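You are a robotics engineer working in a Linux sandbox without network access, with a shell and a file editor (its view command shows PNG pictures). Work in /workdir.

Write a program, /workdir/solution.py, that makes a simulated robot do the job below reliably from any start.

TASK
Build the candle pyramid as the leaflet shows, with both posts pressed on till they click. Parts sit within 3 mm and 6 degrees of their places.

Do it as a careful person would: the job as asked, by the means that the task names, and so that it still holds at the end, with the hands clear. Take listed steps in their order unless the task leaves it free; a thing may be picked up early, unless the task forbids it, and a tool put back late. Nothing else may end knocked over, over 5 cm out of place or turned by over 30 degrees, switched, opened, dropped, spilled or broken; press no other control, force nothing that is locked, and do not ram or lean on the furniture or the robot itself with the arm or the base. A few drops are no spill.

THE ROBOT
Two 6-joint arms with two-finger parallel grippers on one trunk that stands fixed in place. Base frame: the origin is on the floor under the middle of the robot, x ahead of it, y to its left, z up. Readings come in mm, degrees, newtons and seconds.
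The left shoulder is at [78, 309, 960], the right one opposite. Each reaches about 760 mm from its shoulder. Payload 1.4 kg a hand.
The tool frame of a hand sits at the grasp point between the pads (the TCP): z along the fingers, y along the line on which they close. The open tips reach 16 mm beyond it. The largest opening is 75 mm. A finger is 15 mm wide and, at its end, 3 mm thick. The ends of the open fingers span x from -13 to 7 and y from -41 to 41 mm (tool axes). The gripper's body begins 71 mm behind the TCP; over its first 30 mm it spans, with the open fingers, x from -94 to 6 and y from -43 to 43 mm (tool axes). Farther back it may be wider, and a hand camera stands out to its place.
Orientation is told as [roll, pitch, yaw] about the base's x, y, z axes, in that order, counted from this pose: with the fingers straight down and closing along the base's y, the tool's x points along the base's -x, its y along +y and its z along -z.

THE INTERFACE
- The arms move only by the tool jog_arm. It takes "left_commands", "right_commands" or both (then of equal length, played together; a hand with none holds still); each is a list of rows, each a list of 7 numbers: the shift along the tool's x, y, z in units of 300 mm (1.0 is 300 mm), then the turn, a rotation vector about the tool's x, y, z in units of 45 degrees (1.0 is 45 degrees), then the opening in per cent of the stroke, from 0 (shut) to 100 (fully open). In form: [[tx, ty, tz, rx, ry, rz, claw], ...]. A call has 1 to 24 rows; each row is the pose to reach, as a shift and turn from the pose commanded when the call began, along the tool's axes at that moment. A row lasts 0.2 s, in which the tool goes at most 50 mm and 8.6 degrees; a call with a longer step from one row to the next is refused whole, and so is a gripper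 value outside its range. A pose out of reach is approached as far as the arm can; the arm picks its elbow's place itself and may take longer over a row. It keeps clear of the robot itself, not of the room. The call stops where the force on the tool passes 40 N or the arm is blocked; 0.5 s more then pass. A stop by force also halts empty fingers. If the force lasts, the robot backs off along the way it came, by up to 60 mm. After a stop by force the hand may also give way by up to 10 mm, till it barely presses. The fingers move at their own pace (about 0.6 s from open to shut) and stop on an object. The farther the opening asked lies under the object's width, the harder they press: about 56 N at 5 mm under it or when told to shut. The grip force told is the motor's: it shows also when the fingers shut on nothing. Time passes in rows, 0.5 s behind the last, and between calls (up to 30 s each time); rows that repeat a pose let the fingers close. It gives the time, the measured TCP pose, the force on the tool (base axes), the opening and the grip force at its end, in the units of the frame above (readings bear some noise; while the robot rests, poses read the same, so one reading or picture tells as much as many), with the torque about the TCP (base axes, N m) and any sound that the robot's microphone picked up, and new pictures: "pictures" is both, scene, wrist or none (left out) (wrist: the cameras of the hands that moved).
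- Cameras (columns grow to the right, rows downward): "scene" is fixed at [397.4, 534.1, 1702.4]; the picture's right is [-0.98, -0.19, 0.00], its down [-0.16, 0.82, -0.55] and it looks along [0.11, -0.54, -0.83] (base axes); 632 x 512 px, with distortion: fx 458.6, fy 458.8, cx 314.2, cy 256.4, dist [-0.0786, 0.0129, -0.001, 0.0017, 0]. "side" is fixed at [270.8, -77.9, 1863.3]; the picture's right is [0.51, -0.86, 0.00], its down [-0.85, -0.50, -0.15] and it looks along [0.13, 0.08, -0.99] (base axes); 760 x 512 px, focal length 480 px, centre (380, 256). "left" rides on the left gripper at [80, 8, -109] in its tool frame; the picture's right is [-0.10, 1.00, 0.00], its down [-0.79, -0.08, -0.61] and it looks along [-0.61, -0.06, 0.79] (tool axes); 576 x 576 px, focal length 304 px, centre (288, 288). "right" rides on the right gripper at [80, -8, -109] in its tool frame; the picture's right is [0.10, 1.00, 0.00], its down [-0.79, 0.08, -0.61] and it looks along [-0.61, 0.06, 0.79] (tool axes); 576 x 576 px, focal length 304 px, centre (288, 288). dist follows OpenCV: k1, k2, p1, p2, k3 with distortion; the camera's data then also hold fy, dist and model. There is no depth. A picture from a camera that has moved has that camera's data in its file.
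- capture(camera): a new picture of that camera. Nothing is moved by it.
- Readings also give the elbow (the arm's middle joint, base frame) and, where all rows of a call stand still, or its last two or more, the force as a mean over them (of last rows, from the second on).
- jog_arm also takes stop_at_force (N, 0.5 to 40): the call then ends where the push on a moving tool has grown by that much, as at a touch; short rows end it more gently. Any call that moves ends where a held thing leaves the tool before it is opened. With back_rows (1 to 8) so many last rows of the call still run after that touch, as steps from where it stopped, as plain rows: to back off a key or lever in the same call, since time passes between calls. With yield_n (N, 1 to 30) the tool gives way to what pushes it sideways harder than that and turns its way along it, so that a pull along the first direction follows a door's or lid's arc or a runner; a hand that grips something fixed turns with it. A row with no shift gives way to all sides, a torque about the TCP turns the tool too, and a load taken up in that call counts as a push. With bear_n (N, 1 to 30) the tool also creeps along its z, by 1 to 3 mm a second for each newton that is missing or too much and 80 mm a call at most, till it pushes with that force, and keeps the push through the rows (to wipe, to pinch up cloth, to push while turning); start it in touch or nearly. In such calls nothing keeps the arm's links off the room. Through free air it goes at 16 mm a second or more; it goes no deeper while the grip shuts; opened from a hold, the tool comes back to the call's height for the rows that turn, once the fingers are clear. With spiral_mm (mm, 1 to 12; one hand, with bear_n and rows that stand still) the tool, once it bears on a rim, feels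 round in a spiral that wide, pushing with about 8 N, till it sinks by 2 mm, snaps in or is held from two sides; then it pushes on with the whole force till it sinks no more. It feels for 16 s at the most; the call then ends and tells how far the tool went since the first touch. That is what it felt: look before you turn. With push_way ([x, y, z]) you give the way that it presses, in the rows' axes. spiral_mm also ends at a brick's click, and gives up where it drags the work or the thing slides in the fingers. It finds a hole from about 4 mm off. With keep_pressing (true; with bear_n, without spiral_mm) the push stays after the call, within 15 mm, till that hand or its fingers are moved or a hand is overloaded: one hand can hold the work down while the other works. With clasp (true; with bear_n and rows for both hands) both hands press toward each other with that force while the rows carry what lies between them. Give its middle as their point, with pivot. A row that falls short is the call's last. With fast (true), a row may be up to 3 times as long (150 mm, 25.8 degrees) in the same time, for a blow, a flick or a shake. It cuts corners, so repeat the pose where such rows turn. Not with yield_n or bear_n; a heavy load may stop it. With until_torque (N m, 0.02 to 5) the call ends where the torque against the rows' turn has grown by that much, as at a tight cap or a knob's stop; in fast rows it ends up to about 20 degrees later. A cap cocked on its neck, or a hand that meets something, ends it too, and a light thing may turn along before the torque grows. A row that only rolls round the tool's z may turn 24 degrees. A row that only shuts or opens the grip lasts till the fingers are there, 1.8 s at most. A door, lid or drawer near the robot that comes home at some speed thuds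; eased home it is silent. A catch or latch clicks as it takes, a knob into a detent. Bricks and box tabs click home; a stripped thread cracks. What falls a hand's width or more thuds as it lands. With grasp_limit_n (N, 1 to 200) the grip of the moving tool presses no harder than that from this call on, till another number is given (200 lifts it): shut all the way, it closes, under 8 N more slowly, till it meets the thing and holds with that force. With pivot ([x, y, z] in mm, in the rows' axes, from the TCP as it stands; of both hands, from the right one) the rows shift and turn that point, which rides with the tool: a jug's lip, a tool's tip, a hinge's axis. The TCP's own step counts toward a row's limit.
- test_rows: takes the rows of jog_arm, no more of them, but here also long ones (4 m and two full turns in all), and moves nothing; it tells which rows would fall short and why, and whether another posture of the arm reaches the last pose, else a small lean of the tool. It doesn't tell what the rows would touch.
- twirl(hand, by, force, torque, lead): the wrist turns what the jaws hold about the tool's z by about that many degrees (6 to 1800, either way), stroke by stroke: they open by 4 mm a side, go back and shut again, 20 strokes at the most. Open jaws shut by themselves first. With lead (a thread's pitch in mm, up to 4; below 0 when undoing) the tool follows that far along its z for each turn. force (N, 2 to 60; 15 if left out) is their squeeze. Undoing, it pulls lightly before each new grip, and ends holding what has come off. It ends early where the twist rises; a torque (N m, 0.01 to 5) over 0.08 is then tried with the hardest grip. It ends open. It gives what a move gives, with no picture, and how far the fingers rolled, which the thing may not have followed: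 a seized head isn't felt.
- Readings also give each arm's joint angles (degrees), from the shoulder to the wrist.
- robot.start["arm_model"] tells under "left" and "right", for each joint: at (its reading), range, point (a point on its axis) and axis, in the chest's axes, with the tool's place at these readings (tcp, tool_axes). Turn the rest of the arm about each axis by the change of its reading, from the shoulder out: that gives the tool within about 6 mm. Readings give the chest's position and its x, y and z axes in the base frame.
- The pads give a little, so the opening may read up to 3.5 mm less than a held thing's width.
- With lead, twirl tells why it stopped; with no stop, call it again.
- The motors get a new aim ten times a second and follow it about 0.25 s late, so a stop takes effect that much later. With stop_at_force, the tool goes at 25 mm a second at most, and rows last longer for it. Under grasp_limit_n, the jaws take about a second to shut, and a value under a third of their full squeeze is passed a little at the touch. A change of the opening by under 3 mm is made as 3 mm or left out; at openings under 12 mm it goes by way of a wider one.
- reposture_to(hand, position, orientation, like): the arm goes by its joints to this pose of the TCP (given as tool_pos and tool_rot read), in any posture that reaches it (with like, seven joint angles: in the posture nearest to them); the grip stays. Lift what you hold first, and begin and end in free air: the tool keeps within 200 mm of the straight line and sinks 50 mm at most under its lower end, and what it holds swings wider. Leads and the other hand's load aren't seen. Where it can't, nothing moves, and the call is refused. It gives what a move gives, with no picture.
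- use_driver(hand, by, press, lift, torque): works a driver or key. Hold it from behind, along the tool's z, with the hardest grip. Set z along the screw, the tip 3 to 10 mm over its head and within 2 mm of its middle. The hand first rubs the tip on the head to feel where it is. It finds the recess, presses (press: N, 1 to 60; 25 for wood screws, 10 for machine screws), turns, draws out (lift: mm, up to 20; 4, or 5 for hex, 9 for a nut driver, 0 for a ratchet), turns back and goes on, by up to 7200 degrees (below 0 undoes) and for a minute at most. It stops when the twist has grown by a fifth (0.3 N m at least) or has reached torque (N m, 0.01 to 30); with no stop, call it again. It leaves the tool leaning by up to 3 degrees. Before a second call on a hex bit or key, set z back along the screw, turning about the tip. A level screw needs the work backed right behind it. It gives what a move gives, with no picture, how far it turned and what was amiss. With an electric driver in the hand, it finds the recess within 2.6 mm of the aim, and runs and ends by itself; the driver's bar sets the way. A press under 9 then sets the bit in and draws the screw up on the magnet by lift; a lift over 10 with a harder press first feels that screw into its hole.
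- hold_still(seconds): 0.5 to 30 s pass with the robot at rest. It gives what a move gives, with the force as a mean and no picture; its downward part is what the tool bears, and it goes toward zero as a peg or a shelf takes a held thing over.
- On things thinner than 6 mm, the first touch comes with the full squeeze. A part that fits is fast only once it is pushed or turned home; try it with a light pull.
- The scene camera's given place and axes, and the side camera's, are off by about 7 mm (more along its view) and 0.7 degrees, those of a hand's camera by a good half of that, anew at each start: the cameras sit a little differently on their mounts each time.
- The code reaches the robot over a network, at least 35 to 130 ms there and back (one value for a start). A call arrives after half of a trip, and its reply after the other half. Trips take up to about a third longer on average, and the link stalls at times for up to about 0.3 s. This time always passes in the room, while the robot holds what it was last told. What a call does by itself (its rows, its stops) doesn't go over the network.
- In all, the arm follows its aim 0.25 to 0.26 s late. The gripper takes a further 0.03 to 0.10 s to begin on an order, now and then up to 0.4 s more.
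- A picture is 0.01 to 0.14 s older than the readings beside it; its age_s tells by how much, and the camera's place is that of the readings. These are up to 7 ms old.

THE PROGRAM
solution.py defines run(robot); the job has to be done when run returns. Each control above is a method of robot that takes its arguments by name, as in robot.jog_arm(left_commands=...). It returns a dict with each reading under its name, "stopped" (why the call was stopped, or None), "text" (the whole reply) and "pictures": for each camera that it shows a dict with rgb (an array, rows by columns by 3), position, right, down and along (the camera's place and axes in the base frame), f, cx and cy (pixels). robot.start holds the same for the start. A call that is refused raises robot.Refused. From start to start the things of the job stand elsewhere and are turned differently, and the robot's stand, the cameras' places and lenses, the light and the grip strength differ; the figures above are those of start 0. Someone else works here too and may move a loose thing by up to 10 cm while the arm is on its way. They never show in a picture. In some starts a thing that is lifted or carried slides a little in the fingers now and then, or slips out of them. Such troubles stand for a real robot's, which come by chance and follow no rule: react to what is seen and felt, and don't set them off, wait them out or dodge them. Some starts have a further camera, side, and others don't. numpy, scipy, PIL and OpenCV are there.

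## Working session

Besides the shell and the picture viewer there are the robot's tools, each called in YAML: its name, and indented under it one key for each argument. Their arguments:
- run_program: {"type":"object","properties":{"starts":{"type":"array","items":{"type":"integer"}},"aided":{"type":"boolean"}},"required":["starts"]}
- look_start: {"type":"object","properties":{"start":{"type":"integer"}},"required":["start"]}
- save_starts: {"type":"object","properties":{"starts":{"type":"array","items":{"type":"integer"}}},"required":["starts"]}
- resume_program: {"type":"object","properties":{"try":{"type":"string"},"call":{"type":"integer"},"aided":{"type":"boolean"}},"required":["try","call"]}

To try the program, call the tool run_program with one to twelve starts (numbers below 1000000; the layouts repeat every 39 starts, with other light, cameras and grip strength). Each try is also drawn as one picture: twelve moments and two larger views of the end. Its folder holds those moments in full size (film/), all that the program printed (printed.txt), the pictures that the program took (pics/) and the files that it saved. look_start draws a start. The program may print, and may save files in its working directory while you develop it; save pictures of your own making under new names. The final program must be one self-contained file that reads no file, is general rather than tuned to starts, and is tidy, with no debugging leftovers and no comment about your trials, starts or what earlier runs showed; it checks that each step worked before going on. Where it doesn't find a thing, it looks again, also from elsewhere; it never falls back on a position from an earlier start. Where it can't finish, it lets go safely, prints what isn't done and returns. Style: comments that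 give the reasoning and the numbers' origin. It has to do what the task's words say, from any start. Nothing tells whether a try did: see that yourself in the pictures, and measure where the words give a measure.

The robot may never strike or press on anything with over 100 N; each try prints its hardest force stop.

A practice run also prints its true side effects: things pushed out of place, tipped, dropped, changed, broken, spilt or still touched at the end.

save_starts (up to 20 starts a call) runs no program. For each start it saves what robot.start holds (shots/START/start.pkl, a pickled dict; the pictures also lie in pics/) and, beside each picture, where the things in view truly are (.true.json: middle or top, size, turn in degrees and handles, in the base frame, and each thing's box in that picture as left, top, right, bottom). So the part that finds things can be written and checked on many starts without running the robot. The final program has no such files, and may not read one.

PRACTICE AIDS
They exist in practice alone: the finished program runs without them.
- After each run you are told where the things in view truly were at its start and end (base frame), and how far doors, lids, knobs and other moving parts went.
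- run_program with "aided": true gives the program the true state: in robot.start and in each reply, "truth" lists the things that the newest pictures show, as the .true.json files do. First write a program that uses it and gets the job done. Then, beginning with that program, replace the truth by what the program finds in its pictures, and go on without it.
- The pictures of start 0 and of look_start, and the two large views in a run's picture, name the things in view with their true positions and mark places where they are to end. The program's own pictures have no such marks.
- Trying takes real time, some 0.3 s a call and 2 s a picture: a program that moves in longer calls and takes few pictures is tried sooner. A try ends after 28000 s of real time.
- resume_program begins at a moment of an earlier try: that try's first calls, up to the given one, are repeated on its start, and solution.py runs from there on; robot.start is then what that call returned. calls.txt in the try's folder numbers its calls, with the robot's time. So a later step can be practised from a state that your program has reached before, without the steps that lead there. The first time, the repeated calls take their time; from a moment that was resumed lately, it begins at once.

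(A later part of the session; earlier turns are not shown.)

```bash
cd /workdir && cat src/60_bench.py
```

```text
# --------------------------------------------------------------------------------------------
# The bench: what stands where, and how the arms get about
# --------------------------------------------------------------------------------------------

# Large things come first, as they hide the small ones.
PARTS = {TURNTABLE: 1, FAN: 1, POST: 2, SPINDLE: 1, CANDLE: 4, BAR: 1, SINGER: 3, CUP: 4}
# Hand poses (x, y, yaw, tilt) from which the left camera covers its half of the table.
SURVEY = [(250, 370, 55, 0), (350, 390, 15, 10), (450, 370, 5, 25), (450, 190, -15, 25),
          (360, 170, -15, 10), (260, 170, -72, 0), (235, 170, -12, 0), (240, 350, -65, 0),
          (260, 330, 0, 0)]
SURVEY_HEIGHT = 985  # the tips then pass 35 mm over the spindle, the tallest loose thing
PARKED = np.array([-20.0, -22, 112, 62, 90, 0])
WALL = 615  # the bench stands in a corner; its wall is about 650 mm to the right of the base
MARGIN = 22  # kept in fast moves, which stray by up to about 10 mm


def cell(points):
    """Index into maps of the GROUND grid."""
    index = np.round((points[..., :2] - GROUND[0, 0, :2]) / 3).astype(int)
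    return tuple(np.moveaxis(np.clip(index, 0, np.subtract(GROUND.shape[:2], 1)), -1, 0))


def spheres(arm, q, width, loaded=True):
    """All of an arm's spheres and the points of its load, as centres and radii."""
    groups = arm_spheres(arm, q, width)
    if arm.load and loaded:
        skin = arm.load.kind.skin
        groups.append((carry(arm.links(q)[2] @ arm.grip, skin), np.zeros(len(skin))))
    return np.concatenate([c for c, _ in groups], -2), np.concatenate([r for _, r in groups])


class Bench:
    def __init__(self, robot):
        self.robot, self.arms = robot, [Arm(robot, side) for side in ("left", "right")]
        self.things, self.base = [], None
        self.floor, self.room = np.full(GROUND.shape[:2], TRAY), np.zeros(GROUND.shape[:2])
        self.unknown = TRAY + SPINDLE.height - 5  # how high things not yet found may reach
        self.wall, self.back = -510, np.inf  # the room's limits to the right and ahead
        self.tours = 0
        self.handled = None  # the part that is being worked on
        self.aimed, self.failed = np.eye(4), []  # tool poses: the last tried, and those that failed

    def other(self, arm):
        return self.arms[arm is self.arms[0]]

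    def built(self):
        return [self.base] + [thing for thing in self.things if thing.host]

    def loose(self, kind):
        return [thing for thing in self.things if thing.kind is kind and not thing.host]

    def missing(self, kind):
        return PARTS[kind] - sum(thing.kind is kind for thing in self.things)

    def besides(self, thing):
        return [other for other in self.things if other is not thing]

    def look(self, arm):
        raw = self.robot.capture(camera=arm.side)["pictures"][arm.side]
        arm.note_pose(camera_pose(raw) @ inv(arm.given_mount))
        if arm.load:
            arm.load.pose = arm.tool @ arm.grip
        return Picture(arm, raw, self.arms)

    def clearance(self, arm, q, width, handled=None):
        """For a stack of postures, the distances from things and from the ground; the robot's own
        parts count as things. In planning for a thing to be handled, that thing, any load and the
        other arm, which can make way, are left out."""
        centres, radii = spheres(arm, q, width, not handled)
        x, y, z = np.moveaxis(centres, -1, 0)
        # The robot guards the slab by its own readings, and by the aim, which leads by up to 9 mm.
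        read = carry(links(arm.sign, q)[2] @ inv(arm.links(q)[2]), centres)
        slab = np.minimum(slab_distance(centres) - 4, slab_distance(read) - 9)
        shoulders = np.maximum(np.hypot(x - 60, abs(y) - 300) - 60, z - 1020)
        room = np.minimum((np.minimum(np.minimum(slab, shoulders), y - self.wall) - radii).min(1), 30)
        for thing in set(self.things) - {handled, arm.load}:
            reach = thing.extent() + room[:, None] + radii
            near = cdist([thing.middle()], centres.reshape(-1, 3)).reshape(reach.shape) < reach
            if near.any():
                postures, parts = near.nonzero()
                np.minimum.at(room, postures, thing.distance(centres[near]) - radii[parts])
        if not handled:
            other = self.other(arm)
            room = np.minimum(room, apart((centres, radii), spheres(other, other.q, other.width)))
        return room, (z - radii - np.maximum(self.floor[cell(centres)], self.unknown)).min(1)

    def free(self, arm, q):
        """The room that an arm as it is, with its load, would have in a stack of postures."""
        return np.minimum(*self.clearance(arm, q, arm.width))

    def route(self, arm, goal):
        """The shortest chain of joint-space lines to a posture that keeps the margin, or as much
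        of it as its ends allow. Lines are only checked once a shortest chain uses them."""
        ends = np.array([arm.q, goal])
        tools, rooms = arm.links(ends)[2], self.free(arm, ends)
        lifted, allowed = arm.angles(shift(z=np.array([[15, 35, 60, 100, 150, 210]]).T) @ tools)
        bent = (ends[:, None] + list(product((-14, 0, 14), (-45, -28, -14, -5), (-20, 0, 20, 40),
                                             (-30, 0, 30), [0], [0]))).reshape(-1, 6)
        vias = np.r_[lifted[allowed], bent[((bent > LOWEST) & (bent < HIGHEST)).all(1)]]

        def clear(q):
            away = cdist(arm.links(q)[2][:, :3, 3], tools[:, :3, 3])
            return self.free(arm, q) > np.minimum((rooms - 1.5 + 0.12 * away).min(1), MARGIN)
        nodes = np.r_[ends, vias[clear(vias)]]
        places = arm.links(nodes)[2][:, :3, 3]
        lengths = cdist(places, places) + 2 * cdist(nodes, nodes)
        costs, checked = lengths + 80, set()
        for _ in range(600):
            before, path = dijkstra(costs, indices=0, return_predecessors=True)[1], [1]
            while path[0] > 0:
                path.insert(0, before[path[0]])
            if path[0] < 0:
                break
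            for i, j in sorted(set(zip(path, path[1:])) - checked):
                if not clear(np.linspace(nodes[i], nodes[j], 3 + int(lengths[i, j] / 14))).all():
                    costs[i, j] = costs[j, i] = np.inf
                    break
                checked.add((i, j))
            else:
                return nodes[path[1:]]
        raise Hitch(f"the {arm.side} arm finds no clear way")

    def travel(self, arm, goal, rest=3):
        *vias, goal = self.route(arm, goal)
        for q in vias:
            arm.follow([q], 36)
        arm.follow([goal], 36, rest)

    def park(self, arm):
        if abs(arm.q - PARKED).max() > 5:
            self.travel(arm, PARKED, rest=0)

    def viewpoints(self, arm, target, ranges):
        """Free postures in which the camera has a target in the part of its picture that the
        fingers leave open."""
        yaw, tilt, far, above, aside = np.transpose(list(product(
            np.arange(-130, 71, 12) * arm.sign, range(-8, 73, 10), ranges, (14, 27), (-18, 0, 18))))
        tools = hand_pose((0, 0, 0), yaw, tilt)
        eyes = tools @ arm.mount @ turn("x", above) @ turn("y", aside)
        tools[:, :3, 3] = target - eyes[:, :3, 2] * far[:, None] - eyes[:, :3, 3]
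        q, allowed = arm.angles(tools)
        allowed &= ~behind_slab(target, (tools @ arm.mount)[:, :3, 3], 25)
        # Behind the kit stands the leaflet, which leans back by 30 degrees.
        allowed &= (carry(tools, [(0, 0, 0), (-94, 0, -85)]) @ (1, 0, -0.58) < self.back - 0.58 * TABLE).all(1)
        return q[allowed][self.free(arm, q[allowed]) > MARGIN + 3]

    def best_view(self, arm, points, ranges, beside=None, spare=None):
        """Goes to where the camera sees most of some points, from close by and across the sight
        line from an earlier camera. spare is a posture that the other arm is going to take."""
        target, other = points.mean(0), self.other(arm)
        q = self.viewpoints(arm, target, ranges)
        if spare is not None:
            q = q[apart(spheres(arm, q, arm.width), spheres(other, spare, STROKE)) > MARGIN]
        eyes = (arm.links(q)[2] @ arm.mount)[:, :3, 3]
        starts, ends = np.tile(points, (len(q), 1)), np.repeat(eyes, len(points), 0)
        hidden = np.any([thing.hides(starts, ends) for thing in self.things], 0)
        ways = (ends - starts) / norm(ends - starts, axis=1, keepdims=True)
        for centres, radii in arm_spheres(other, other.q, other.width):
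            along = np.maximum(ways @ centres.T - (ways * starts).sum(1, keepdims=True), 0)
            hidden |= (cdist(starts, centres) ** 2 - along ** 2 < (1.25 * radii + 2) ** 2).any(1)
        ranges = norm(eyes - target, axis=1)
        merits = (1.05 - hidden.reshape(len(q), len(points)).mean(1)) / ranges
        if beside is not None:
            merits *= 0.1 + norm(np.cross(eyes - target, beside - target), axis=1) / ranges / norm(beside - target)
        q = q[np.argsort(-merits * (1 - norm(q - arm.q, axis=1) / 1500))]
        for _ in range(8):
            if len(q):
                with suppress(Hitch):
                    return self.travel(arm, q[0])
                q = q[norm(q - q[0], axis=1) > 30]
        raise Hitch(f"the {arm.side} camera finds no viewpoint")

    def inspect(self, place):
        """Close pictures of a place from two sides, as far as the nearer arm gets there."""
        arm, pictures = self.arms[int(place[1] < 0)], []
        self.park(self.other(arm))
        with suppress(Hitch):
            for _ in range(2):
                self.best_view(arm, place + circle(22, 8), (200, 250, 310, 380),
                               pictures[0].pose[:3, 3] if pictures else None)
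                pictures.append(self.look(arm))
        return pictures

    def tour(self):
        """Pictures of the whole table. Each further tour looks from somewhat other poses."""
        pictures, veer = [], (0, 18, -18)[self.tours % 3]
        self.tours += 1
        for arm in self.arms:
            self.park(self.other(arm))
            for x, y, yaw, tilt in SURVEY:
                q, allowed = arm.angles(hand_pose((x, (y - veer) * arm.sign, SURVEY_HEIGHT),
                                                  (yaw + veer) * arm.sign, tilt))
                with suppress(Hitch):
                    if allowed and self.free(arm, q[None])[0] > MARGIN:
                        self.travel(arm, q)
                        pictures.append(self.look(arm))
        return pictures

    def sight(self, pictures, sightings):
        """Adds the base's pose in each picture that shows it well, and calibrates by them all.
        Returns the arm of each sighting that agrees with the outcome."""
        for picture in pictures:
            picture.refresh()
            if self.base and not picture.shows(self.base.middle() + circle(70, 8)).any():
                continue
            seen = sight_base(picture, self.base.pose if self.things else None)
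            if seen.score > 0.5:
                self.base = self.base or Thing(BASE, shift(*seen.pose[:2, 3], TABLE)
                                               @ turn("z", bearing(seen.pose[:, 0])))
                flipped = seen.pose[:3, 0] @ self.base.pose[:3, 0] < 0
                sightings[picture] = inv(picture.pose) @ seen.pose @ turn("z", 180 * flipped)
        if not sightings:
            raise Hitch("the pyramid's base is not to be seen")
        misfits = calibrate(self.arms, sightings.items(), self.base)
        trace("sight", len(misfits), misfits, self.base.pose[:3, 3])
        self.things = [self.base]
        return [picture.arm for picture, misfit in zip(sightings, misfits) if misfit < 2]

    def survey(self):
        """Calibrates both arms on the base, then finds the parts and the trays."""
        self.things, self.base = [], None
        pictures, sightings = self.tour(), {}
        for arm in self.arms:
            find_mount(arm, [each for each in pictures if each.arm is arm])
        self.sight(pictures, sightings)
        self.wall = self.base.pose[1, 3] - WALL
        for arm in self.arms[::-1]:
            self.park(self.other(arm))
            # Postures that differ as much as can be tell the joints' errors apart.
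            choice = self.viewpoints(arm, self.base.middle(), (300, 350, 410))
            chosen = [choice[np.argmin(norm(choice - choice.mean(0), axis=1))]]
            while len(chosen) < 6:
                scale = np.array([2, 2, 2, 1, 1, 0.6])
                chosen.append(choice[cdist(choice * scale, chosen * scale).min(1).argmax()])
            while chosen:
                with suppress(Hitch):
                    self.travel(arm, chosen.pop(cdist([arm.q], chosen).argmin()))
                    pictures.append(self.look(arm))
        for _ in range(2):
            agreeing = self.sight([each for each in pictures if each not in sightings], sightings)
        if min(map(agreeing.count, self.arms)) < 5 or len(agreeing) < 0.8 * len(sightings):
            raise Hitch("the views of the base do not agree")
        for picture in pictures:
            picture.refresh()
        for arm in self.arms:
            balance_colours(arm, pictures, self.base)
        self.find_parts(pictures, 0.45)
        self.map_floor(pictures)
        self.back = max(thing.middle()[0] + thing.kind.radius for thing in self.things)

    def find_parts(self, pictures, sure):
        for kind in PARTS:
            if self.missing(kind):
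                self.unknown = TRAY + max(each.height for each in PARTS if self.missing(each))
                self.find(pictures, kind, sure)
        self.unknown = 0

    def find(self, pictures, kind, sure):
        """Adds the best matches for those things of a kind that are not accounted for. A match
        that lies, or whose score is not sure, is looked at from close by first."""
        ground, matches = GROUND.copy(), []
        ground[norm(GROUND - self.base.middle(), axis=2) < BASE.radius, 2] += 22  # the base's top
        for place in candidates(pictures, kind, ground)[:self.missing(kind) + 14]:
            mark = place[None] + (0, 0, np.mean(kind.marks))
            if all(thing.distance(mark)[0] > 0 for thing in self.things):
                matches.append(recognise(pictures, kind, place, self.things))
            if sum(match.score > 0.5 for match in matches) >= self.missing(kind):
                break
        matches.sort(key=lambda thing: -thing.score)
        doubtful = [match for match in matches if match.score > 0.15 and (
            match.score < sure or lean(match.pose) > 10)][:self.missing(kind) + 3]
        while self.missing(kind) and matches:
            match = max(matches, key=lambda thing: thing.score)
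            matches.remove(match)
            if any(thing.distance(match.middle()[None])[0] < 1 for thing in self.things):
                continue
            if match in doubtful:
                mark = carry(match.pose, (0, 0, np.mean(kind.marks)))
                pictures += self.inspect(mark)
                place = np.r_[mark[:2], ground[cell(mark)][2]]
                matches.append(recognise(pictures, kind, place, self.things))
            elif match.score > 0.36:
                trace("found", kind.name, match.middle(), lean(match.pose), match.score)
                self.things.append(match)
                if kind in HOLDERS and lean(match.pose) < 10:
                    self.things.append(Thing(HOLDERS[kind], shift(*match.pose[:2, 3], TRAY)))

    def map_floor(self, pictures):
        """Tells trays from table by colour; hidden ground is taken to be like the nearest seen."""
        shares = []
        for colour, height in (("grey", TABLE), ("wood", TRAY)):
            ayes, views = votes(pictures, GROUND.reshape(-1, 3) + (0, 0, height - GROUND_LEVEL), colour, self.things)
            shares.append(cv2.GaussianBlur((ayes / (views + 0.3)).reshape(GROUND.shape[:2]), (0, 0), 0.8))
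        table, tray = shares[0] > 0.55, cv2.morphologyEx(
            np.uint8(shares[1] > 0.45), cv2.MORPH_OPEN, np.ones((4, 4))) > 0
        hidden = cv2.dilate(np.uint8(views.reshape(table.shape) < 1), np.ones((5, 5))) > 0
        strange = cv2.morphologyEx(np.uint8(~(table | tray | hidden)), cv2.MORPH_OPEN, np.ones((5, 5))) > 0
        tray = tray[tuple(distance_transform_edt(~(table | tray), return_indices=True)[1])]
        self.floor = np.where(cv2.dilate(np.uint8(tray), np.ones((2, 2))), TRAY, TABLE)
        # The room's floor may look like the table, so only the ground among the things is trusted.
        rims = np.concatenate([thing.middle() + circle(thing.kind.radius + 25, 16) for thing in self.things])
        among = cv2.fillConvexPoly(np.zeros(tray.shape, np.uint8),
                                   cv2.convexHull(np.int32(cell(rims)[::-1]).T), 1) > 0
        # How far the ground around each place is flat and bare.
        self.room = 3 * sum(distance_transform_edt(among & ~strange & level) for level in (tray, ~tray))


def apart(first, second):
    """The least distance between a stack of sphere sets and one other set, less a berth of 15 mm."""
    (centres, radii), (others, sizes) = first, second
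    pairs = cdist(centres.reshape(-1, 3), others) - sizes
    return (pairs.min(1).reshape(centres.shape[:2]) - radii).min(1) - 15
```

```bash
cd /workdir && cat src/70_plan.py
```

```text
# --------------------------------------------------------------------------------------------
# Planning: which arm holds a thing how, and where it is put down on the way
# --------------------------------------------------------------------------------------------

# Per kind: the height of the grip on the axis, how far toward the fingertips that point lies, the
# thickness there, and a cost for the less secure grips.
GRIPS = {CUP: [(21, 10, 19.2, 0), (24, 10.5, 19.2, 0.3), (12, 8, 34, 1), (12, 11, 34, 1.5),
               (4, 11, 20.6, 2)],
         TURNTABLE: [(29, 7, 17.6, 0)],
         SINGER: [(20, 8, 18.2, 0), (25, 9, 17.8, 0.3), (23, 12, 18, 0.6), (10, 11, 18.6, 1.5)],
         CANDLE: [(50, 7, 14, 0), (52, 12, 14, 1)],
         POST: [(130, 4, 19.8, 0), (105, 4, 19.8, 0.4), (130, 11, 19.8, 1)],
         BAR: [(8, 10, 24, 0), (10, 10, 24, 0.2), (12, 10, 24, 0.5)],
         SPINDLE: [(160, 10, 13.6, 0), (160, 12, 13.6, 0.6)],
         FAN: [(28, 9, 17.2, 0), (30.5, 10, 17.2, 0.3)]}
GAP = 6  # the least room between an open finger and the thing
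HOVER = 20  # between the fingertips and a thing's top, or a thing and its seat, at the first look
EXTRA_MOVE = 5  # the cost of putting a thing down and taking it anew


class Holds:
    """The ways to hold a kind. A hold fixes the tool to the thing, but for a spin about the thing's
    axis, which is chosen anew at each place. pads is the point of the tool that meets the thing."""

    def __init__(self, kind):
        def hold(height, beyond, width, cost, pitch, yaw=0, roll=0, offset=0, aside=0):
            pads = shift(aside, 0, beyond)
            tool = (shift(0, offset, height) @ turn("z", yaw) @ turn("y", -pitch) @ turn("z", roll)
                    @ FINGERS_DOWN @ inv(pads))
            hand = np.concatenate(hand_spheres(width + 4))
            room = (Thing(kind, np.eye(4)).distance(carry(tool, hand[:, :3])) - hand[:, 3]).min()
            return [(tool, pads[:3, 3], width, cost)] * bool(room > 0.7 or aside)
        pitches = range(-148, 149, 4) if len(kind.rests) > 1 else range(-40, 61, 4)
        holds = [hold(*grip, pitch) for grip in GRIPS[kind] for pitch in pitches]
        if kind is BAR:
            # Across its width, at some offset along it. Far from the arms that is out of reach; then
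            # the fingertips' lower corners pinch its bush, which can be done from any side.
            holds = [hold(*grip, cost + (offset / 60) ** 2, pitch, 90, offset=offset)
                     for *grip, cost in GRIPS[kind] for pitch in pitches for offset in range(-60, 61, 20)]
            holds += [hold(16, 14.5, 14.6, 2.5, pitch, yaw, aside=4)
                      for yaw in range(0, 180, 12) for pitch in range(24, 53, 4)]
        if kind in (CUP, SINGER):  # by their ends, to get them out of a corner
            holds += [hold(kind.height / 2, 10, np.ptp(carry(turn("y", pitch), kind.skin)[:, 0]), 3, pitch, roll=roll)
                      for pitch in (range(54, 115, 12) if kind is CUP else [90]) for roll in (-90, 90)]
        self.tools, self.pads, self.widths, self.costs = map(np.array, zip(*chain(*holds)))
        self.spins = turn("z", np.arange(0, 360, 180 if kind is BAR else 12))


HOLDS = {kind: Holds(kind) for kind in GRIPS}


def levelled(pose):
    """A round thing's pose, spun about its axis so that its y axis is level."""
    return shift(*pose[:3, 3]) @ turn("z", bearing(pose[:, 2])) @ turn("y", lean(pose))


def rise_over(thing, pose, tools):
    """How far above its grip the hand waits, so that the fingertips are over the thing's top."""
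    top = carry(pose, thing.kind.skin)[:, 2].max()
    return np.maximum(top - tools[..., 2, 3], 5) + 12 + HOVER


def raised(tools, rise):
    """Tool poses lifted by rise. Near the slab they also back away, along the gap of the fingers."""
    way = np.cross(tools[..., :3, 1], (0, 0, 1))
    away = way[..., 0] * np.clip(SLAB_FRONT + 60 - tools[..., 0, 3], 0, 45)
    return shift(away * way[..., 0], away * way[..., 1], rise) @ tools


def pose_costs(bench, arm, thing, tools, rises, widths):
    """How awkward it is to come down to tool poses: 0 is ideal, and 5 is worth a detour."""
    q, allowed = arm.angles(tools)
    high, reached = arm.angles(raised(tools, rises))
    # Near its joints' limits, and with the elbow nearly straight, an arm is hard to steer.
    slack = np.min([q - LOWEST, HIGHEST - q, high - LOWEST, HIGHEST - high], 0) / (8, 8, 25, 8, 20, 12)
    costs = 2 * (np.maximum(1 - slack, 0) ** 2).sum(1) + ((q[:, 4] - 90) / 70) ** 2 + (q[:, 5] / 130) ** 2
    costs += ((lean(tools @ FINGERS_DOWN) - 10) / 40) ** 2
    for failed in bench.failed:  # after a failure, rather try from another side
        costs += 2.5 * np.exp(-(norm((tools - failed) * (2, 2, 2, 1 / 30), axis=(1, 2)) ** 2))
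    costs[~(allowed & reached)] = np.inf
    for postures in (q, high, (q + high) / 2):
        for width in np.unique(widths):
            pick = np.isfinite(costs) & (widths == width)
            if pick.any():
                things, ground = bench.clearance(arm, postures[pick], width, thing)
                costs[pick] += 3 * np.maximum(1 - things / 14, 0) ** 2 + np.maximum(1 - ground / 4, 0) ** 2
                # In a tight spot the fingers can open 3 mm less, and a tip may brush the ground.
                costs[pick] += np.where((things < -1.5) | (ground < -3), np.inf, 15 * (things < 2.5))
    return costs


def efforts(bench, arm, thing, pose, depth=None, only=slice(None)):
    """Per hold, the cost of having it on a thing at a pose, and the tool pose that goes with it.
    depth is how far the thing is to be lowered into a seat; None means that it is to be taken."""
    holds = HOLDS[thing.kind]
    tools = (pose if thing.kind.period else levelled(pose)) @ holds.spins @ holds.tools[only, None]
    costs = np.full(tools.shape[:2], np.inf)
    tried = (tools[..., 2, 2] < -0.17) & ~behind_slab(
        pose[:3, 3], (shift(z=17) @ tools @ arm.mount)[..., :3, 3], 12)
    if tried.any():
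        widths = np.broadcast_to(holds.widths[only, None], costs.shape)[tried] + 2 * GAP
        rises = np.maximum(rise_over(thing, pose, tools[tried]), (depth or 0) + HOVER)
        costs[tried] = pose_costs(bench, arm, thing, tools[tried], rises, widths)
    if thing.kind is POST and depth:  # a long lever folds the soft wrist before the post clicks
        costs += (norm((tools - arm.links(arm.angles(tools)[0])[1])[..., :2, 3], axis=2) / 150) ** 4
    best = np.arange(len(costs)), costs.argmin(1)
    return costs[best], tools[best]


def stops(bench, thing, rest, count):
    """Poses in which a thing could be put down in one of its rests, at so many places: on bare,
    flat ground, well spread, and best where there is much room and both arms reach."""
    tilt, rise = rest
    places = GROUND[::4, ::4][bench.room[::4, ::4] > (thing.extent() if tilt else thing.kind.radius) + 12]
    places[:, 2] = bench.floor[cell(places)]
    room = np.min([other.distance(places + (0, 0, height)) for other in bench.besides(thing)
                   for height in (5, 20)] + [places[:, 0] - SLAB_FRONT - 40], 0) - thing.kind.radius
    merits = np.minimum(room, 60) - norm(abs(places[:, :2]) - (350, 200), axis=1) / 8
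    for _ in range(count):
        if (room > 15).any():
            place = places[np.where(room > 15, merits, -np.inf).argmax()]
            room[norm(places - place, axis=1) < 60] = 0
            for yaw in range(0, 360, 45) if tilt else range(0, 180, 30) if thing.kind is BAR else [0]:
                pose = turn("z", yaw) @ turn("y", tilt)
                middle = carry(pose, (0, 0, thing.kind.height / 2))
                yield shift(*place + (-middle[0], -middle[1], rise)) @ pose


def plan(bench, things, goal, depth):
    """The first move of the cheapest way to get one of some like things to a goal pose, as (thing,
    arm, hold, stop). stop is None if the move ends at the goal; stops are tried if that is poor."""
    def both(thing, pose, depth):
        return np.array([efforts(bench, arm, thing, pose, depth)[0] for arm in bench.arms]
                        ) + HOLDS[thing.kind].costs / 2
    kind, end = things[0].kind, both(things[0], goal, depth)
    # A thing that is still in a hand goes on from there.
    starts = [(arm.load, np.where(np.outer([each is arm for each in bench.arms],
                                           np.arange(end.shape[1]) == arm.hold), 0, np.inf))
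              for arm in bench.arms if arm.load]
    thing, start = min(starts or [(thing, both(thing, thing.pose, None)) for thing in things],
                       key=lambda pair: (pair[1] + np.minimum(end, 7)).min()
                       - 20 * (lean(pair[0].pose) > 15))  # lying things first: they need more room
    # The spindle can't stand without its holder. The longer the search, the less is asked.
    further = chain(stops(bench, thing, kind.rests[0], 30 * (kind is not SPINDLE)),
                    *[stops(bench, thing, rest, 10) for rest in kind.rests[1:3 if kind is CUP else 2]])
    poses, tables, totals = [None], [end], (start + end)[None]
    while np.isfinite(start.min() + end.min()) and totals.min() > 8 + len(poses) / 5:
        batch = list(islice(further, 8))
        if not batch:
            break
        poses += batch
        tables += [both(thing, pose, 0) for pose in batch]
        onward = np.r_[0, np.full(len(poses) - 1, np.inf)]
        for _ in range(3):
            arriving = (tables + onward[:, None, None]).min(0)
            onward[1:] = EXTRA_MOVE + (tables + arriving).min((1, 2))[1:]
        totals = start + tables + onward[:, None, None]
    trace("plan", thing.kind.name, thing.middle(), lean(thing.pose), totals.min())
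    if not np.isfinite(totals.min()):
        raise Hitch(f"no arm can bring a {kind.name} to its place")
    stop, side, hold = np.unravel_index(totals.argmin(), totals.shape)
    return thing, bench.arms[side], hold, poses[stop]
```

```bash
cd /workdir && cat src/80_job.py
```

```text
# --------------------------------------------------------------------------------------------
# Handling the parts
# --------------------------------------------------------------------------------------------

# The leaflet's steps: each part, what it sits on, where on that, and how deep it goes in.
STEPS = [(CUP, BASE, [(*ring, 22) for ring in RINGS], 8),
         (TURNTABLE, BASE, [(0, 0, 28)], 14),
         (SINGER, TURNTABLE, [(*peg, 6.6) for peg in SINGER_PEGS], 9),
         (CANDLE, CUP, [(0, 0, 13)], 14),
         (POST, BASE, [(*peg, 22) for peg in POST_PEGS], 14),
         (BAR, BASE, [(0, 0, 172.3)], 19.7),
         (SPINDLE, BASE, [(0, 0, 47.5)], 143),
         (FAN, SPINDLE, [(0, 0, 165.5)], 15)]
HUB_DEPTH = 20  # the last part of the spindle's way, inside the turntable's hub
FLEX = 0.5  # mm per newton by which a pushing hand reads lower than it is
SQUEEZE = {CANDLE: 18, POST: 200}  # newtons; wax is soft, and a post is pressed on by friction
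PRESSES = (8, 14, 20, 25, 30, 33, 33)  # newtons; the task tells of 5 to about 25 for a push fit


def agreement(things):
    """The last fit's score for several things together."""
    return sum(thing.score * thing.seen for thing in things) / (sum(t.seen for t in things) + 10)


class Handler(Bench):
    """Takes things, keeps track of them and lets them go."""

    def locate(self, arm, thing, across):
        """Fits a loose thing to a new close picture, in which it may be so many mm off."""
        pictures, trial, others = [self.look(arm)], copy(thing), self.besides(thing)
        if across > 3:
            snap(pictures, trial, others, 6)
        fit(pictures, [trial], [resting(trial, across, 1.2, 0.5 if lean(trial.pose) < 4 else 4)],
            others)
        trace("  locate", trial.middle() - thing.middle(), trial.score)
        if trial.score < (0.22 if across > 3 else 0.12):  # the fingers hide much in a last look
            raise Hitch(f"the {thing.kind.name} is not where it was")
        thing.pose = trial.pose

    def open_around(self, arm, thing, tool, width):
        """Opens the fingers wider than the least gap as long as the neighbours stay as far off."""
        q = arm.angles(tool)[0][None]
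        spares = [spare for spare in (GAP, 9, 13)
                  if self.clearance(arm, q, width + 2 * spare, thing)[0][0] > spare - 4]
        arm.set_width(width + 2 * max([GAP - 3, *spares]))

    def lift(self, arm, least):
        """Rises straight up, and farther than least while the hand or its load is hemmed in."""
        tools = raised(arm.tool, least + np.arange(0, 151, 30))
        q, allowed = arm.angles(tools)
        arm.slide(tools[np.where(allowed, np.minimum(self.free(arm, q), 5), -np.inf).argmax()])

    def take(self, arm, thing, hold):
        holds = HOLDS[thing.kind]
        width, point = holds.widths[hold], holds.pads[hold]
        self.aimed = tool = efforts(self, arm, thing, thing.pose, only=[hold])[1][0]
        relative, rise = inv(thing.pose) @ tool, rise_over(thing, thing.pose, tool)
        self.open_around(arm, thing, tool, width)
        self.travel(arm, arm.angles(raised(tool, rise))[0])
        self.locate(arm, thing, 5)
        arm.wind_up(thing.pose @ relative, 2, PLUMB)
        arm.descend(thing.pose @ relative, point, 2)
        self.locate(arm, thing, 2)
        for _ in range(3):
            arm.descend(thing.pose @ relative, point)
            trace("  at", gap(arm.tool, thing.pose @ relative, carry(arm.tool, point)))
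            if norm(carry(arm.tool, point) - carry(thing.pose @ relative, point)) < 3:
                break
        opening = arm.width
        arm.squeeze(SQUEEZE.get(thing.kind, 35))
        trace("  width", arm.width, width)
        if not 0.8 * width - 3.5 < arm.width < width + 2:  # the pads give by up to 3.5 mm
            arm.set_width(opening)
            raise Hitch(f"the fingers missed the {thing.kind.name}")
        # The pads centre the thing and square it up.
        grip = inv(arm.tool) @ thing.pose
        middle = carry(grip @ relative, point)
        across = (0, 1, 0) - grip[1, 2] * grip[:3, 2]
        if thing.kind is BAR and not point[0]:
            across = grip[:3, 0] * np.sign(grip[1, 0])
        elif abs(grip[1, 2]) > 0.5:  # held by its ends
            across = (0, 1, 0)
        squaring = np.r_[0, -middle[1], 0, np.degrees(np.cross(across, (0, 1, 0)))]
        arm.load, arm.hold, arm.grip = thing, hold, nudged(grip, squaring, middle)
        self.lift(arm, rise)

    def release(self, arm):
        """Lets go and rises clear."""
        arm.relax()
        thing = arm.load
        thing.pose, arm.load = arm.tool @ arm.grip, None
        self.open_around(arm, thing, arm.tool, HOLDS[thing.kind].widths[arm.hold])
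        self.lift(arm, rise_over(thing, thing.pose, arm.tool))

    def in_hand(self, arm):
        """The mover for a held thing: it may slide along the pads and swing between them."""
        return [arm.load], arm.tool @ shift(z=8), (2.5, 0.5, 2.5, 1, 5, 1)

    def follow_load(self, arm, pictures):
        """Fits a held thing anew. If it has slid far, other swings and slides are tried."""
        thing, pads = arm.load, arm.tool @ shift(z=8)
        start, best = inv(pads) @ thing.pose, (0, thing.pose)
        for swing, drop in product((0, -8, 8, -18, 18), (0, 6, -6, 12)):
            thing.pose = pads @ turn("y", swing) @ start @ shift(z=-drop)
            fit(pictures, [thing], [self.in_hand(arm)], self.things, (4, 3, 2, 1.5, 1, 1))
            best = max(best, (thing.score, thing.pose), key=lambda pair: pair[0])
            if not swing and not drop and thing.score > 0.45:
                break
        thing.score, thing.pose = best
        arm.grip = inv(arm.tool) @ thing.pose

    def riders(self, host):
        """A thing and all that is built on it."""
        return [host] + [rider for thing in self.things if thing.host is host
                         for rider in self.riders(thing)]

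    def move(self, host, pose):
        change = pose @ inv(host.pose)
        for thing in self.riders(host):
            thing.pose = change @ thing.pose

    def find_turn(self, pictures, turntable):
        """The turntable spins at a touch; this tries all its turns, favouring the last known."""
        start = turntable.pose

        def merit(yaw):
            self.move(turntable, start @ turn("z", yaw))
            return sum(snap(pictures, thing, self.things, 0) for thing in self.riders(turntable))
        yaws = np.arange(-60, 60, 4)
        merits = [merit(yaw) + 0.015 * (yaw == 0) for yaw in yaws]
        trace("  turn", yaws[np.argmax(merits)], max(merits) - merits[15], max(merits) - np.median(merits))
        merit(yaws[np.argmax(merits)])

    def track(self, pictures, host, arm=None):
        """Fits the pyramid, the part that is built on and what an arm holds to pictures from both
        hands. All ends up relative to the first camera, so the arms' own errors drop out."""
        def movers():
            return [(self.built(), self.base.pose, (3, 3, 2, 0.4, 0.4, 1.5))] + [
                ([each], each.pose, (2, 2, 2, 0.3, 0.3, 0.3)) for each in pictures[1:]]
        frame = [thing for thing in self.built() if thing.kind in (BASE, POST, BAR) or thing is host]
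        start = self.base.pose
        for reach in (5, 12):
            fit(pictures, frame, movers(), self.things, (*range(reach, 3, -2), 3, 2))
            if agreement(frame) > 0.33:
                break
            self.move(self.base, start)
        else:
            raise Hitch("the pyramid is not where it was")
        if host.kind is TURNTABLE:
            self.find_turn(pictures, host)
        held = [arm.load] if arm else []
        if arm:
            self.follow_load(arm, pictures)
        plays = [(self.riders(host), host.pose, (0.6, 0.6, 0.5, 0.7, 0.7, 4))]
        fit(pictures, frame + held, movers() + plays * (host is not self.base)
            + [self.in_hand(arm) for _ in held], self.things, (3, 2, 1.5, 1, 1))
        trace("  track", agreement(frame), *[x for t in held for x in (t.score, gap(arm.tool @ arm.grip, t.pose, t.pose[:3, 3]))])
        if arm:
            arm.grip = inv(arm.tool) @ arm.load.pose

    def over(self, arm, pose, depth):
        """Carries the load to above a pose. Returns its spin about the pose's axis."""
        thing = arm.load
        (cost,), (self.aimed,) = efforts(self, arm, thing, pose, depth, [arm.hold])
        if not np.isfinite(cost):
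            raise Hitch(f"the {thing.kind.name}'s place is blocked")
        spin = turn("z", bearing((inv(pose) @ self.aimed @ arm.grip)[:, 1]) - 90)
        if thing.kind is BAR:
            spin = turn("z", 180 * (spin[0, 0] < 0))
        self.travel(arm, arm.before(shift(z=depth + 4) @ self.aimed, 3.2))
        return spin

    def put_down(self, arm, pose):
        """Sets the load on the ground and finds how it has come to rest."""
        thing = arm.load
        pose = pose @ self.over(arm, pose, 0)
        self.follow_load(arm, [self.look(arm)])
        point = carry(arm.grip, (0, 0, 0 if lean(pose) < 5 else thing.kind.height / 2))
        goal = shift(z=-2) @ pose @ inv(arm.grip)
        arm.wind_up(goal, 2, PLUMB)
        for stages in (2, 1):
            arm.descend(goal, point, stages)
        self.release(arm)
        self.locate(arm, thing, 5)

    def place(self, host, place):
        """A seat's pose. It is upright and turned like the base, whatever its host's turn."""
        return shift(*carry(host.pose, place) - self.base.pose[:3, 3]) @ self.base.pose


class Insertion:
    """Puts an arm's load into its seat while the other hand's camera watches from the side.
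    Heights are those of the load over its seat."""

    def __init__(self, bench, arm, host, place):
        self.bench, self.arm, self.watcher = bench, arm, bench.other(arm)
        self.thing, self.host, self.place = arm.load, host, place
        self.steering = TURNING if self.thing.kind is BAR else STEERING
        self.spin = np.eye(4)

    def goal(self, height):
        seat = self.bench.place(self.host, self.place)
        return seat @ shift(z=height) @ self.spin @ inv(self.arm.grip)

    def foot(self):
        return self.arm.grip[:3, 3]

    def miss(self, height):
        goal = self.goal(height)
        return gap(goal, self.arm.tool, carry(goal, self.foot()))

    def pictures(self):
        return [self.bench.look(self.arm), self.bench.look(self.watcher)]

    def look(self):
        self.bench.track(self.pictures(), self.host, self.arm)
        trace("  look", self.miss(0))
        if self.thing.score < 0.25:
            raise Hitch(f"the {self.thing.kind.name} is not to be seen in the hand")

    def approach(self, depth):
        bench, arm, seat = self.bench, self.arm, self.bench.place(self.host, self.place)
        self.spin = bench.over(arm, seat, depth)
        mouth = carry(seat, np.r_[circle(13, 8, depth + 2), circle(16, 8, depth + 20)])
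        bench.best_view(self.watcher, mouth, (220, 260, 310, 370), (arm.tool @ arm.mount)[:3, 3],
                        arm.angles(self.goal(0))[0])
        self.look()

    def enter(self, depth):
        """One try at the seat's mouth. Returns whether the foot has gone in."""
        arm, inside = self.arm, max(depth - 20, 0)
        arm.wind_up(self.goal(depth + 1), 3.2, self.steering)
        for stages in (3, 2):
            arm.descend(self.goal(depth + 1), self.foot(), stages, self.steering)
            self.look()
        arm.descend(self.goal(depth + 1), self.foot(), 1, self.steering)
        trace("  mouth", self.miss(depth))
        if self.miss(depth)[2] > 4:
            arm.descend(self.goal(depth), self.foot(), 1, self.steering)
            trace("  mouth", self.miss(depth))
        # The wrist rests while the foot enters, so that a chamfer can steer it.
        arm.descend(self.goal(depth - 6), self.foot(), 1, SHOULDER)
        trace("  sunk", self.miss(depth))
        for newtons in (0, 2, 4, 6):
            if self.miss(inside)[2] + FLEX * newtons < 1.5 or norm(self.miss(0)[:2]) > 5:
                break
            arm.descend(self.goal(inside - 2), self.foot(), 1, self.steering, newtons)
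            trace("  again", self.miss(depth))
        arm.relax()
        trace("  relaxed", self.miss(depth))
        return self.miss(depth)[2] < -4 and norm(self.miss(0)[:2]) < 5

    def thread(self):
        """Lowers the spindle through the bush. Returns whether its foot has gone into the hub."""
        for height in (HUB_DEPTH + 25, HUB_DEPTH + 12, 0):
            self.arm.slide(self.goal(height))
            self.look()
        return self.miss(0)[2] < HUB_DEPTH - 8

    def press(self):
        """Pushes a post down, harder each time. Returns whether it has clicked."""
        for newtons in PRESSES:
            if "snap" not in self.arm.sounds:
                self.arm.press(self.foot(), newtons)
                trace("  press", newtons, self.miss(0), self.arm.sounds, self.arm.strain(self.foot(), newtons))
        return "snap" in self.arm.sounds

    def run(self, depth):
        kind, self.arm.sounds = self.thing.kind, ""
        self.approach(depth)
        for _ in range(6):
            if self.enter(depth):
                break
            self.bench.lift(self.arm, 15)
        else:
            raise Hitch(f"the {kind.name} does not go in")
        if kind is SPINDLE and not any(self.thread() for _ in range(4)):
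            raise Hitch("the spindle does not find the turntable's hub")
        if kind is POST and not self.press():
            raise Hitch("the post does not click")
        self.bench.release(self.arm)
```

```bash
cd /workdir && cat src/90_run.py; cat exp/late.py; cat dev/rec.py
```

```text
# --------------------------------------------------------------------------------------------
# The job
# --------------------------------------------------------------------------------------------

PATIENCE = 14  # moves and setbacks in a row without a further part built in


class Builder(Handler):
    def vacancies(self):
        """The seats still to fill, in the leaflet's order, and within a step the far ones first."""
        for kind, host_kind, places, depth in STEPS:
            filled = [(thing.host, thing.seat) for thing in self.things if thing.kind is kind]
            seats = [(host, place) for host in self.built() if host.kind is host_kind
                     for place in places if (host, place) not in filled]
            for seat in sorted(seats, key=lambda seat: -self.place(*seat)[0, 3]):
                yield kind, *seat, depth

    def sits(self, pictures, thing):
        """Whether pictures show a part in its seat; None if they show too little of it."""
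        seat = self.place(thing.host, thing.seat)
        trials = [Thing(thing.kind, pose) for pose in (
            thing.pose, seat @ turn("z", bearing((inv(seat) @ thing.pose)[:, 0])))]
        for trial in trials:
            fit(pictures, [trial], [([trial], trial.pose, (3, 3, 3, 5, 5, 5))], self.besides(thing))
        best = max(trials, key=lambda trial: trial.score)
        offset = inv(seat) @ best.pose
        trace("  sits", thing.kind.name, offset[:3, 3], lean(offset), best.score, best.seen)
        if best.seen < 60:
            return None
        # The seats leave about a mm of play, so a part as low as this can only be in its seat.
        if best.score > 0.25 and norm(offset[:3, 3] / (4.5, 4.5, 3)) < 1 and lean(offset) < 7:
            thing.pose = seat @ turn("z", bearing(offset[:, 0]) if thing.kind is TURNTABLE else 0)
            return True
        thing.pose = best.pose
        return False

    def verify(self, pictures, thing):
        """Makes sure that a part sits, with close looks if the pictures at hand leave a doubt."""
        if not self.sits(pictures, thing):
            for arm in self.arms:
                self.park(arm)
            pictures = self.inspect(thing.middle())
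            self.track(pictures, thing.host)
            if self.sits(pictures, thing) is False:
                for rider in self.riders(thing):
                    rider.host = rider.seat = self.handled = None
                raise Hitch(f"the {thing.kind.name} is not in its seat")

    def review(self):
        """Checks the whole pyramid from both sides."""
        pictures = []
        for arm in self.arms:
            self.park(self.other(arm))
            self.best_view(arm, carry(self.base.pose, circle(60, 12, 70)), (280, 330, 380),
                           pictures[0].pose[:3, 3] if pictures else None)
            pictures.append(self.look(arm))
        self.track(pictures, next(thing for thing in self.things if thing.kind is TURNTABLE))
        for thing in self.built()[1:]:
            self.verify(pictures, thing)

    def advance(self, kind, host, place, depth):
        """Makes the next move toward filling a seat."""
        self.handled = None
        if not self.loose(kind):
            raise Hitch(f"a {kind.name} is missing")
        self.handled, arm, hold, stop = plan(self, self.loose(kind), self.place(host, place), depth)
        trace(" ", arm.side, "tilt", lean(HOLDS[kind].tools[hold] @ FINGERS_DOWN), "stop" * (stop is not None))
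        thing = self.handled
        self.park(self.other(arm))
        if not arm.load:
            self.take(arm, thing, hold)
        if stop is not None:
            self.put_down(arm, stop)
            return
        insertion = Insertion(self, arm, host, place)
        insertion.run(depth)
        thing.host, thing.seat = host, place
        pictures = insertion.pictures()
        self.track(pictures, host)
        self.verify(pictures, thing)

    def withdraw(self):
        """Takes both hands up and away from whatever they may be touching."""
        for arm in self.arms:
            with suppress(Hitch):
                if arm.width < 2:  # shut on nothing
                    arm.load = None
                    arm.set_width(STROKE / 2)
                arm.relax()
                if self.free(arm, arm.q[None])[0] < MARGIN:
                    self.lift(arm, 35)

    def find_base(self, pictures):
        """Finds the base, and with it all that is built on it, wherever it has been moved."""
        with suppress(Hitch):
            return self.track(nearest(pictures, self.base.middle(), []), self.base)
        seen = max((sight_base(picture) for picture in pictures), key=lambda thing: thing.score)
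        if seen.score < 0.3:
            raise Hitch("the pyramid's base is not to be seen")
        turned = (bearing((inv(self.base.pose) @ seen.pose)[:, 0]) + 90) % 180 - 90
        self.move(self.base, shift(*(seen.pose - self.base.pose)[:2, 3]) @ self.base.pose
                  @ turn("z", turned))
        self.track(nearest(pictures, self.base.middle(), []), self.base)

    def take_stock(self):
        """Looks over the table again, and searches for all that is no longer where it was."""
        self.unknown = TRAY + SPINDLE.height - 5
        pictures = self.tour()
        self.find_base(pictures)
        for thing in [thing for kind in PARTS for thing in self.loose(kind)]:
            if all(thing is not arm.load for arm in self.arms):
                trial, others = copy(thing), self.besides(thing)
                refine(nearest(pictures, thing.middle(), others), trial, others)
                trace("  stock", thing.kind.name, trial.middle() - thing.middle(), trial.score, trial.seen)
                if thing is self.handled or trial.score < 0.28 and trial.seen > 40:
                    self.things.remove(thing)
        self.find_parts(pictures, 1)
        # What is still missing may have fallen among the parts that are built in.
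        for place in carry(self.base.pose, circle(80, 4, 30)):
            if any(map(self.missing, PARTS)):
                pictures += self.inspect(place)
                self.find_parts(pictures, 1)

    def prepare(self):
        for _ in range(3):
            try:
                return self.survey()
            except Hitch as hitch:
                print(f"Surveying again, as {hitch}.")
                trace("HITCH", hitch)
                self.withdraw()
        raise Hitch("the arms could not be calibrated")

    def build(self):
        best, idle = 0, 0
        while idle < PATIENCE:
            try:
                seat = next(self.vacancies(), None)
                checkpoint(self, seat)
                if not seat:
                    return self.review()
                self.advance(*seat)
            except Hitch as hitch:
                print(f"Looking again, as {hitch}.")
                trace("HITCH", hitch)
                self.failed.append(self.aimed)
                self.withdraw()
                with suppress(Hitch):
                    self.take_stock()
                self.unknown = 0
            best, idle = max(best, len(self.built())), (idle + 1) * (len(self.built()) <= best)
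        raise Hitch("one step failed again and again")

    def leave(self):
        """Puts down what a hand still holds, and takes both arms away."""
        self.withdraw()
        for arm in sorted(self.arms, key=lambda arm: bool(arm.load)):
            for rest in arm.load.kind.rests if arm.load else []:
                with suppress(Hitch):
                    if arm.load:
                        self.put_down(arm, min(stops(self, arm.load, rest, 12), key=lambda pose: efforts(
                            self, arm, arm.load, pose, 0, [arm.hold])[0][0]))
            with suppress(Hitch):
                self.park(arm)


def run(robot):
    builder = Builder(robot)
    try:
        builder.prepare()
        builder.build()
        print("The candle pyramid is built.")
    except Hitch as hitch:
        done = [thing.kind for thing in builder.things if thing.host]
        print(f"Giving up, as {hitch}. Not built in:", ", ".join(
            f"{PARTS[kind] - done.count(kind)} x {kind.name}"
            for kind, *_ in STEPS if done.count(kind) < PARTS[kind]) or "nothing")
    builder.leave()

STEPS = [s for s in STEPS if s[0] in (TURNTABLE, POST, BAR, SPINDLE, FAN)]
LIMIT = (2400, 4)


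# ---- dev harness: record every call and reply ----
import pickle as _pickle, traceback as _tb, time as _time, zlib as _zlib, base64 as _b64
class _Rec:
    def __init__(s, robot):
        s._r = robot; s.start = robot.start; s.Refused = robot.Refused; s.log = [('start', {}, s._pack(robot.start))]
    def _pack(s, r):
        r = dict(r, real=_time.time(), cpu=_time.process_time())
        if r.get('pictures'):
            r['pictures'] = {k: dict(v, rgb=None if 'log' in vars(s) else cv2.imencode('.png', v['rgb'])[1]) for k, v in r['pictures'].items() if k in ('left', 'right')}
        return r
    def __getattr__(s, name):
        f = getattr(s._r, name)
        def call(**kw):
            try: r = f(**kw)
            except s.Refused as e:
                s.log.append((name, kw, dict(refused=str(e)))); raise
            s.log.append((name, kw, s._pack(r))); return r
        return call
_run = run
EXTRA, TRACE, STATES, _R = [], [], {}, []
def judge(T):
    N = lambda n: [t for t in T if t['name'] == n]
    if not N('pyramid base'): return 'no base in truth'
    b = N('pyramid base')[0]; B = shift(*b['centre'][:2], 740) @ turn('z', b['yaw'] + 90); tt = N('turntable')
    seats = {'brass candle cup': [(*r, 35.5) for r in RINGS], 'pyramid candle': [(*r, 71.5) for r in RINGS], 'turntable': [(0, 0, 48)],
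             'turned post': [(*p, 107) for p in POST_PEGS], 'cross bar': [(0, 0, 181)], 'spindle': [(0, 0, 138)], 'fan wheel': [(0, 0, 232)], 'carol singer': [0] * 3}
    out = []; worst = 0
    for n, S in seats.items():
        if len(N(n)) < len(S): out.append('%d %s unseen' % (len(S) - len(N(n)), n))
        for t in N(n):
            p = carry(inv(B), t['centre'])
            e = np.hypot(np.hypot(*p[:2]) - 33, p[2] - 61) if n == 'carol singer' else norm(np.array(S) - p, axis=1).min()
            if e > 3 or t['tilt'] > 5: out.append('BAD %s off %.0f tilt %d' % (n, e, t['tilt']))
            else: worst = max(worst, e)
    return 'worst %.1f ' % worst + '; '.join(out)
def _one_thread():
    import ctypes
    cv2.setNumThreads(1)
        for n in ('scipy_openblas_set_num_threads64_', 'scipy_openblas_set_num_threads', 'openblas_set_num_threads64_', 'openblas_set_num_threads'):
            with suppress(Exception): getattr(ctypes.CDLL(p), n)(1)
def run(robot):
    np.set_printoptions(precision=1, suppress=True, linewidth=200)
    _one_thread(); r = _Rec(robot); t = _time.time(); c = _time.process_time(); _R[:] = [r]; r.t0 = t
    try: _run(r)
    except Exception: print(_tb.format_exc()[-400:]); TRACE.append(_tb.format_exc())
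    finally:
        if 'truth' in robot.start:
            try: trace('JUDGE', judge(r.capture(camera='scene')['truth'])); print(TRACE[-1][:150])
            except Exception: print(_tb.format_exc()[-300:])
        _pickle.dump(r.log, open('log.pkl', 'wb')); _pickle.dump(STATES, open('states.pkl', 'wb')); open('trace.txt', 'w').write('\n'.join(TRACE) + '\n')
        print('calls', len(r.log), 'pics', sum(n == 'capture' for n, _, _ in r.log), 'real %.0f cpu %.0f' % (_time.time() - t, _time.process_time() - c))

def _fmt(x):
    if isinstance(x, (float, np.floating)): return '%.2f' % x
    if isinstance(x, np.ndarray) and x.dtype.kind == 'f': return '[' + ' '.join('%.1f' % v for v in x.ravel()) + ']'
    if isinstance(x, (list, tuple)): return '(' + ' '.join(map(_fmt, x)) + ')'
    return str(x)
def trace(*a):
    TRACE.append('%d ' % (len(_R[0].log) - 1 if _R else 0) + ' '.join(map(_fmt, a)))
def load_state(robot, blob):
    S = _pickle.loads(_zlib.decompress(_b64.b85decode(blob) if isinstance(blob, str) else blob))
    b = Builder.__new__(Builder); b.robot = robot; b.floor, b.room = S['floor'].astype(float), S['room'].astype(float)
    kinds = {(k.name, k.height): k for k in [BASE, *PARTS, *HOLDERS.values()]}
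    b.things = [Thing(kinds.get(t[:2]) or next(k for k in kinds.values() if k.name == t[0]), t[2]) for t in S['things']]; b.base = b.things[0]
    for t, r in zip(b.things, S['things']): t.score, t.host, t.seat = r[3], None if r[4] is None else b.things[r[4]], r[5]
    b.arms = []
    for d, l in zip(S['arms'], S['loads']):
        a = Arm.__new__(Arm); a.sounds = ''; vars(a).update(d); a.robot = robot; a.load = None if l is None else b.things[l]; b.arms.append(a)
    b.wall, b.back = b.base.pose[1, 3] - 615, np.inf; b.call0 = S['call']; b.unknown, b.tours, b.handled, b.aimed, b.failed = 0, 1, None, np.eye(4), []
    for k, v in S.get('more', {}).items(): setattr(b, k, v)
    return b
def checkpoint(b, seat):
    idx = {id(t): i for i, t in enumerate(b.things)}; n = len(b.robot.log) - 1
    trace('==', seat and seat[0].name, 'call', n + getattr(b, 'call0', 0))
    late = _R and 't0' in vars(_R[0]) and (_time.time() - _R[0].t0 > LIMIT[0] or sum('HITCH' in t for t in TRACE) > LIMIT[1])
    STATES[n] = _zlib.compress(_pickle.dumps(dict(arms=[{k: v for k, v in vars(a).items() if k not in ('robot', 'load')} for a in b.arms],
        loads=[idx.get(id(a.load)) for a in b.arms], floor=b.floor.astype(np.int16), room=np.minimum(b.room, 250).astype(np.uint8), call=n + getattr(b, 'call0', 0),
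        things=[(t.kind.name, t.kind.height, t.pose, t.score, idx.get(id(t.host)), t.seat) for t in b.things],
        more={k: v for k, v in vars(b).items() if k not in ('robot', 'arms', 'things', 'base', 'floor', 'room', 'handled', 'call0')})))
    if late: raise TimeoutError('dev limit')
LIMIT = globals().get('LIMIT', (2000, 5))
```

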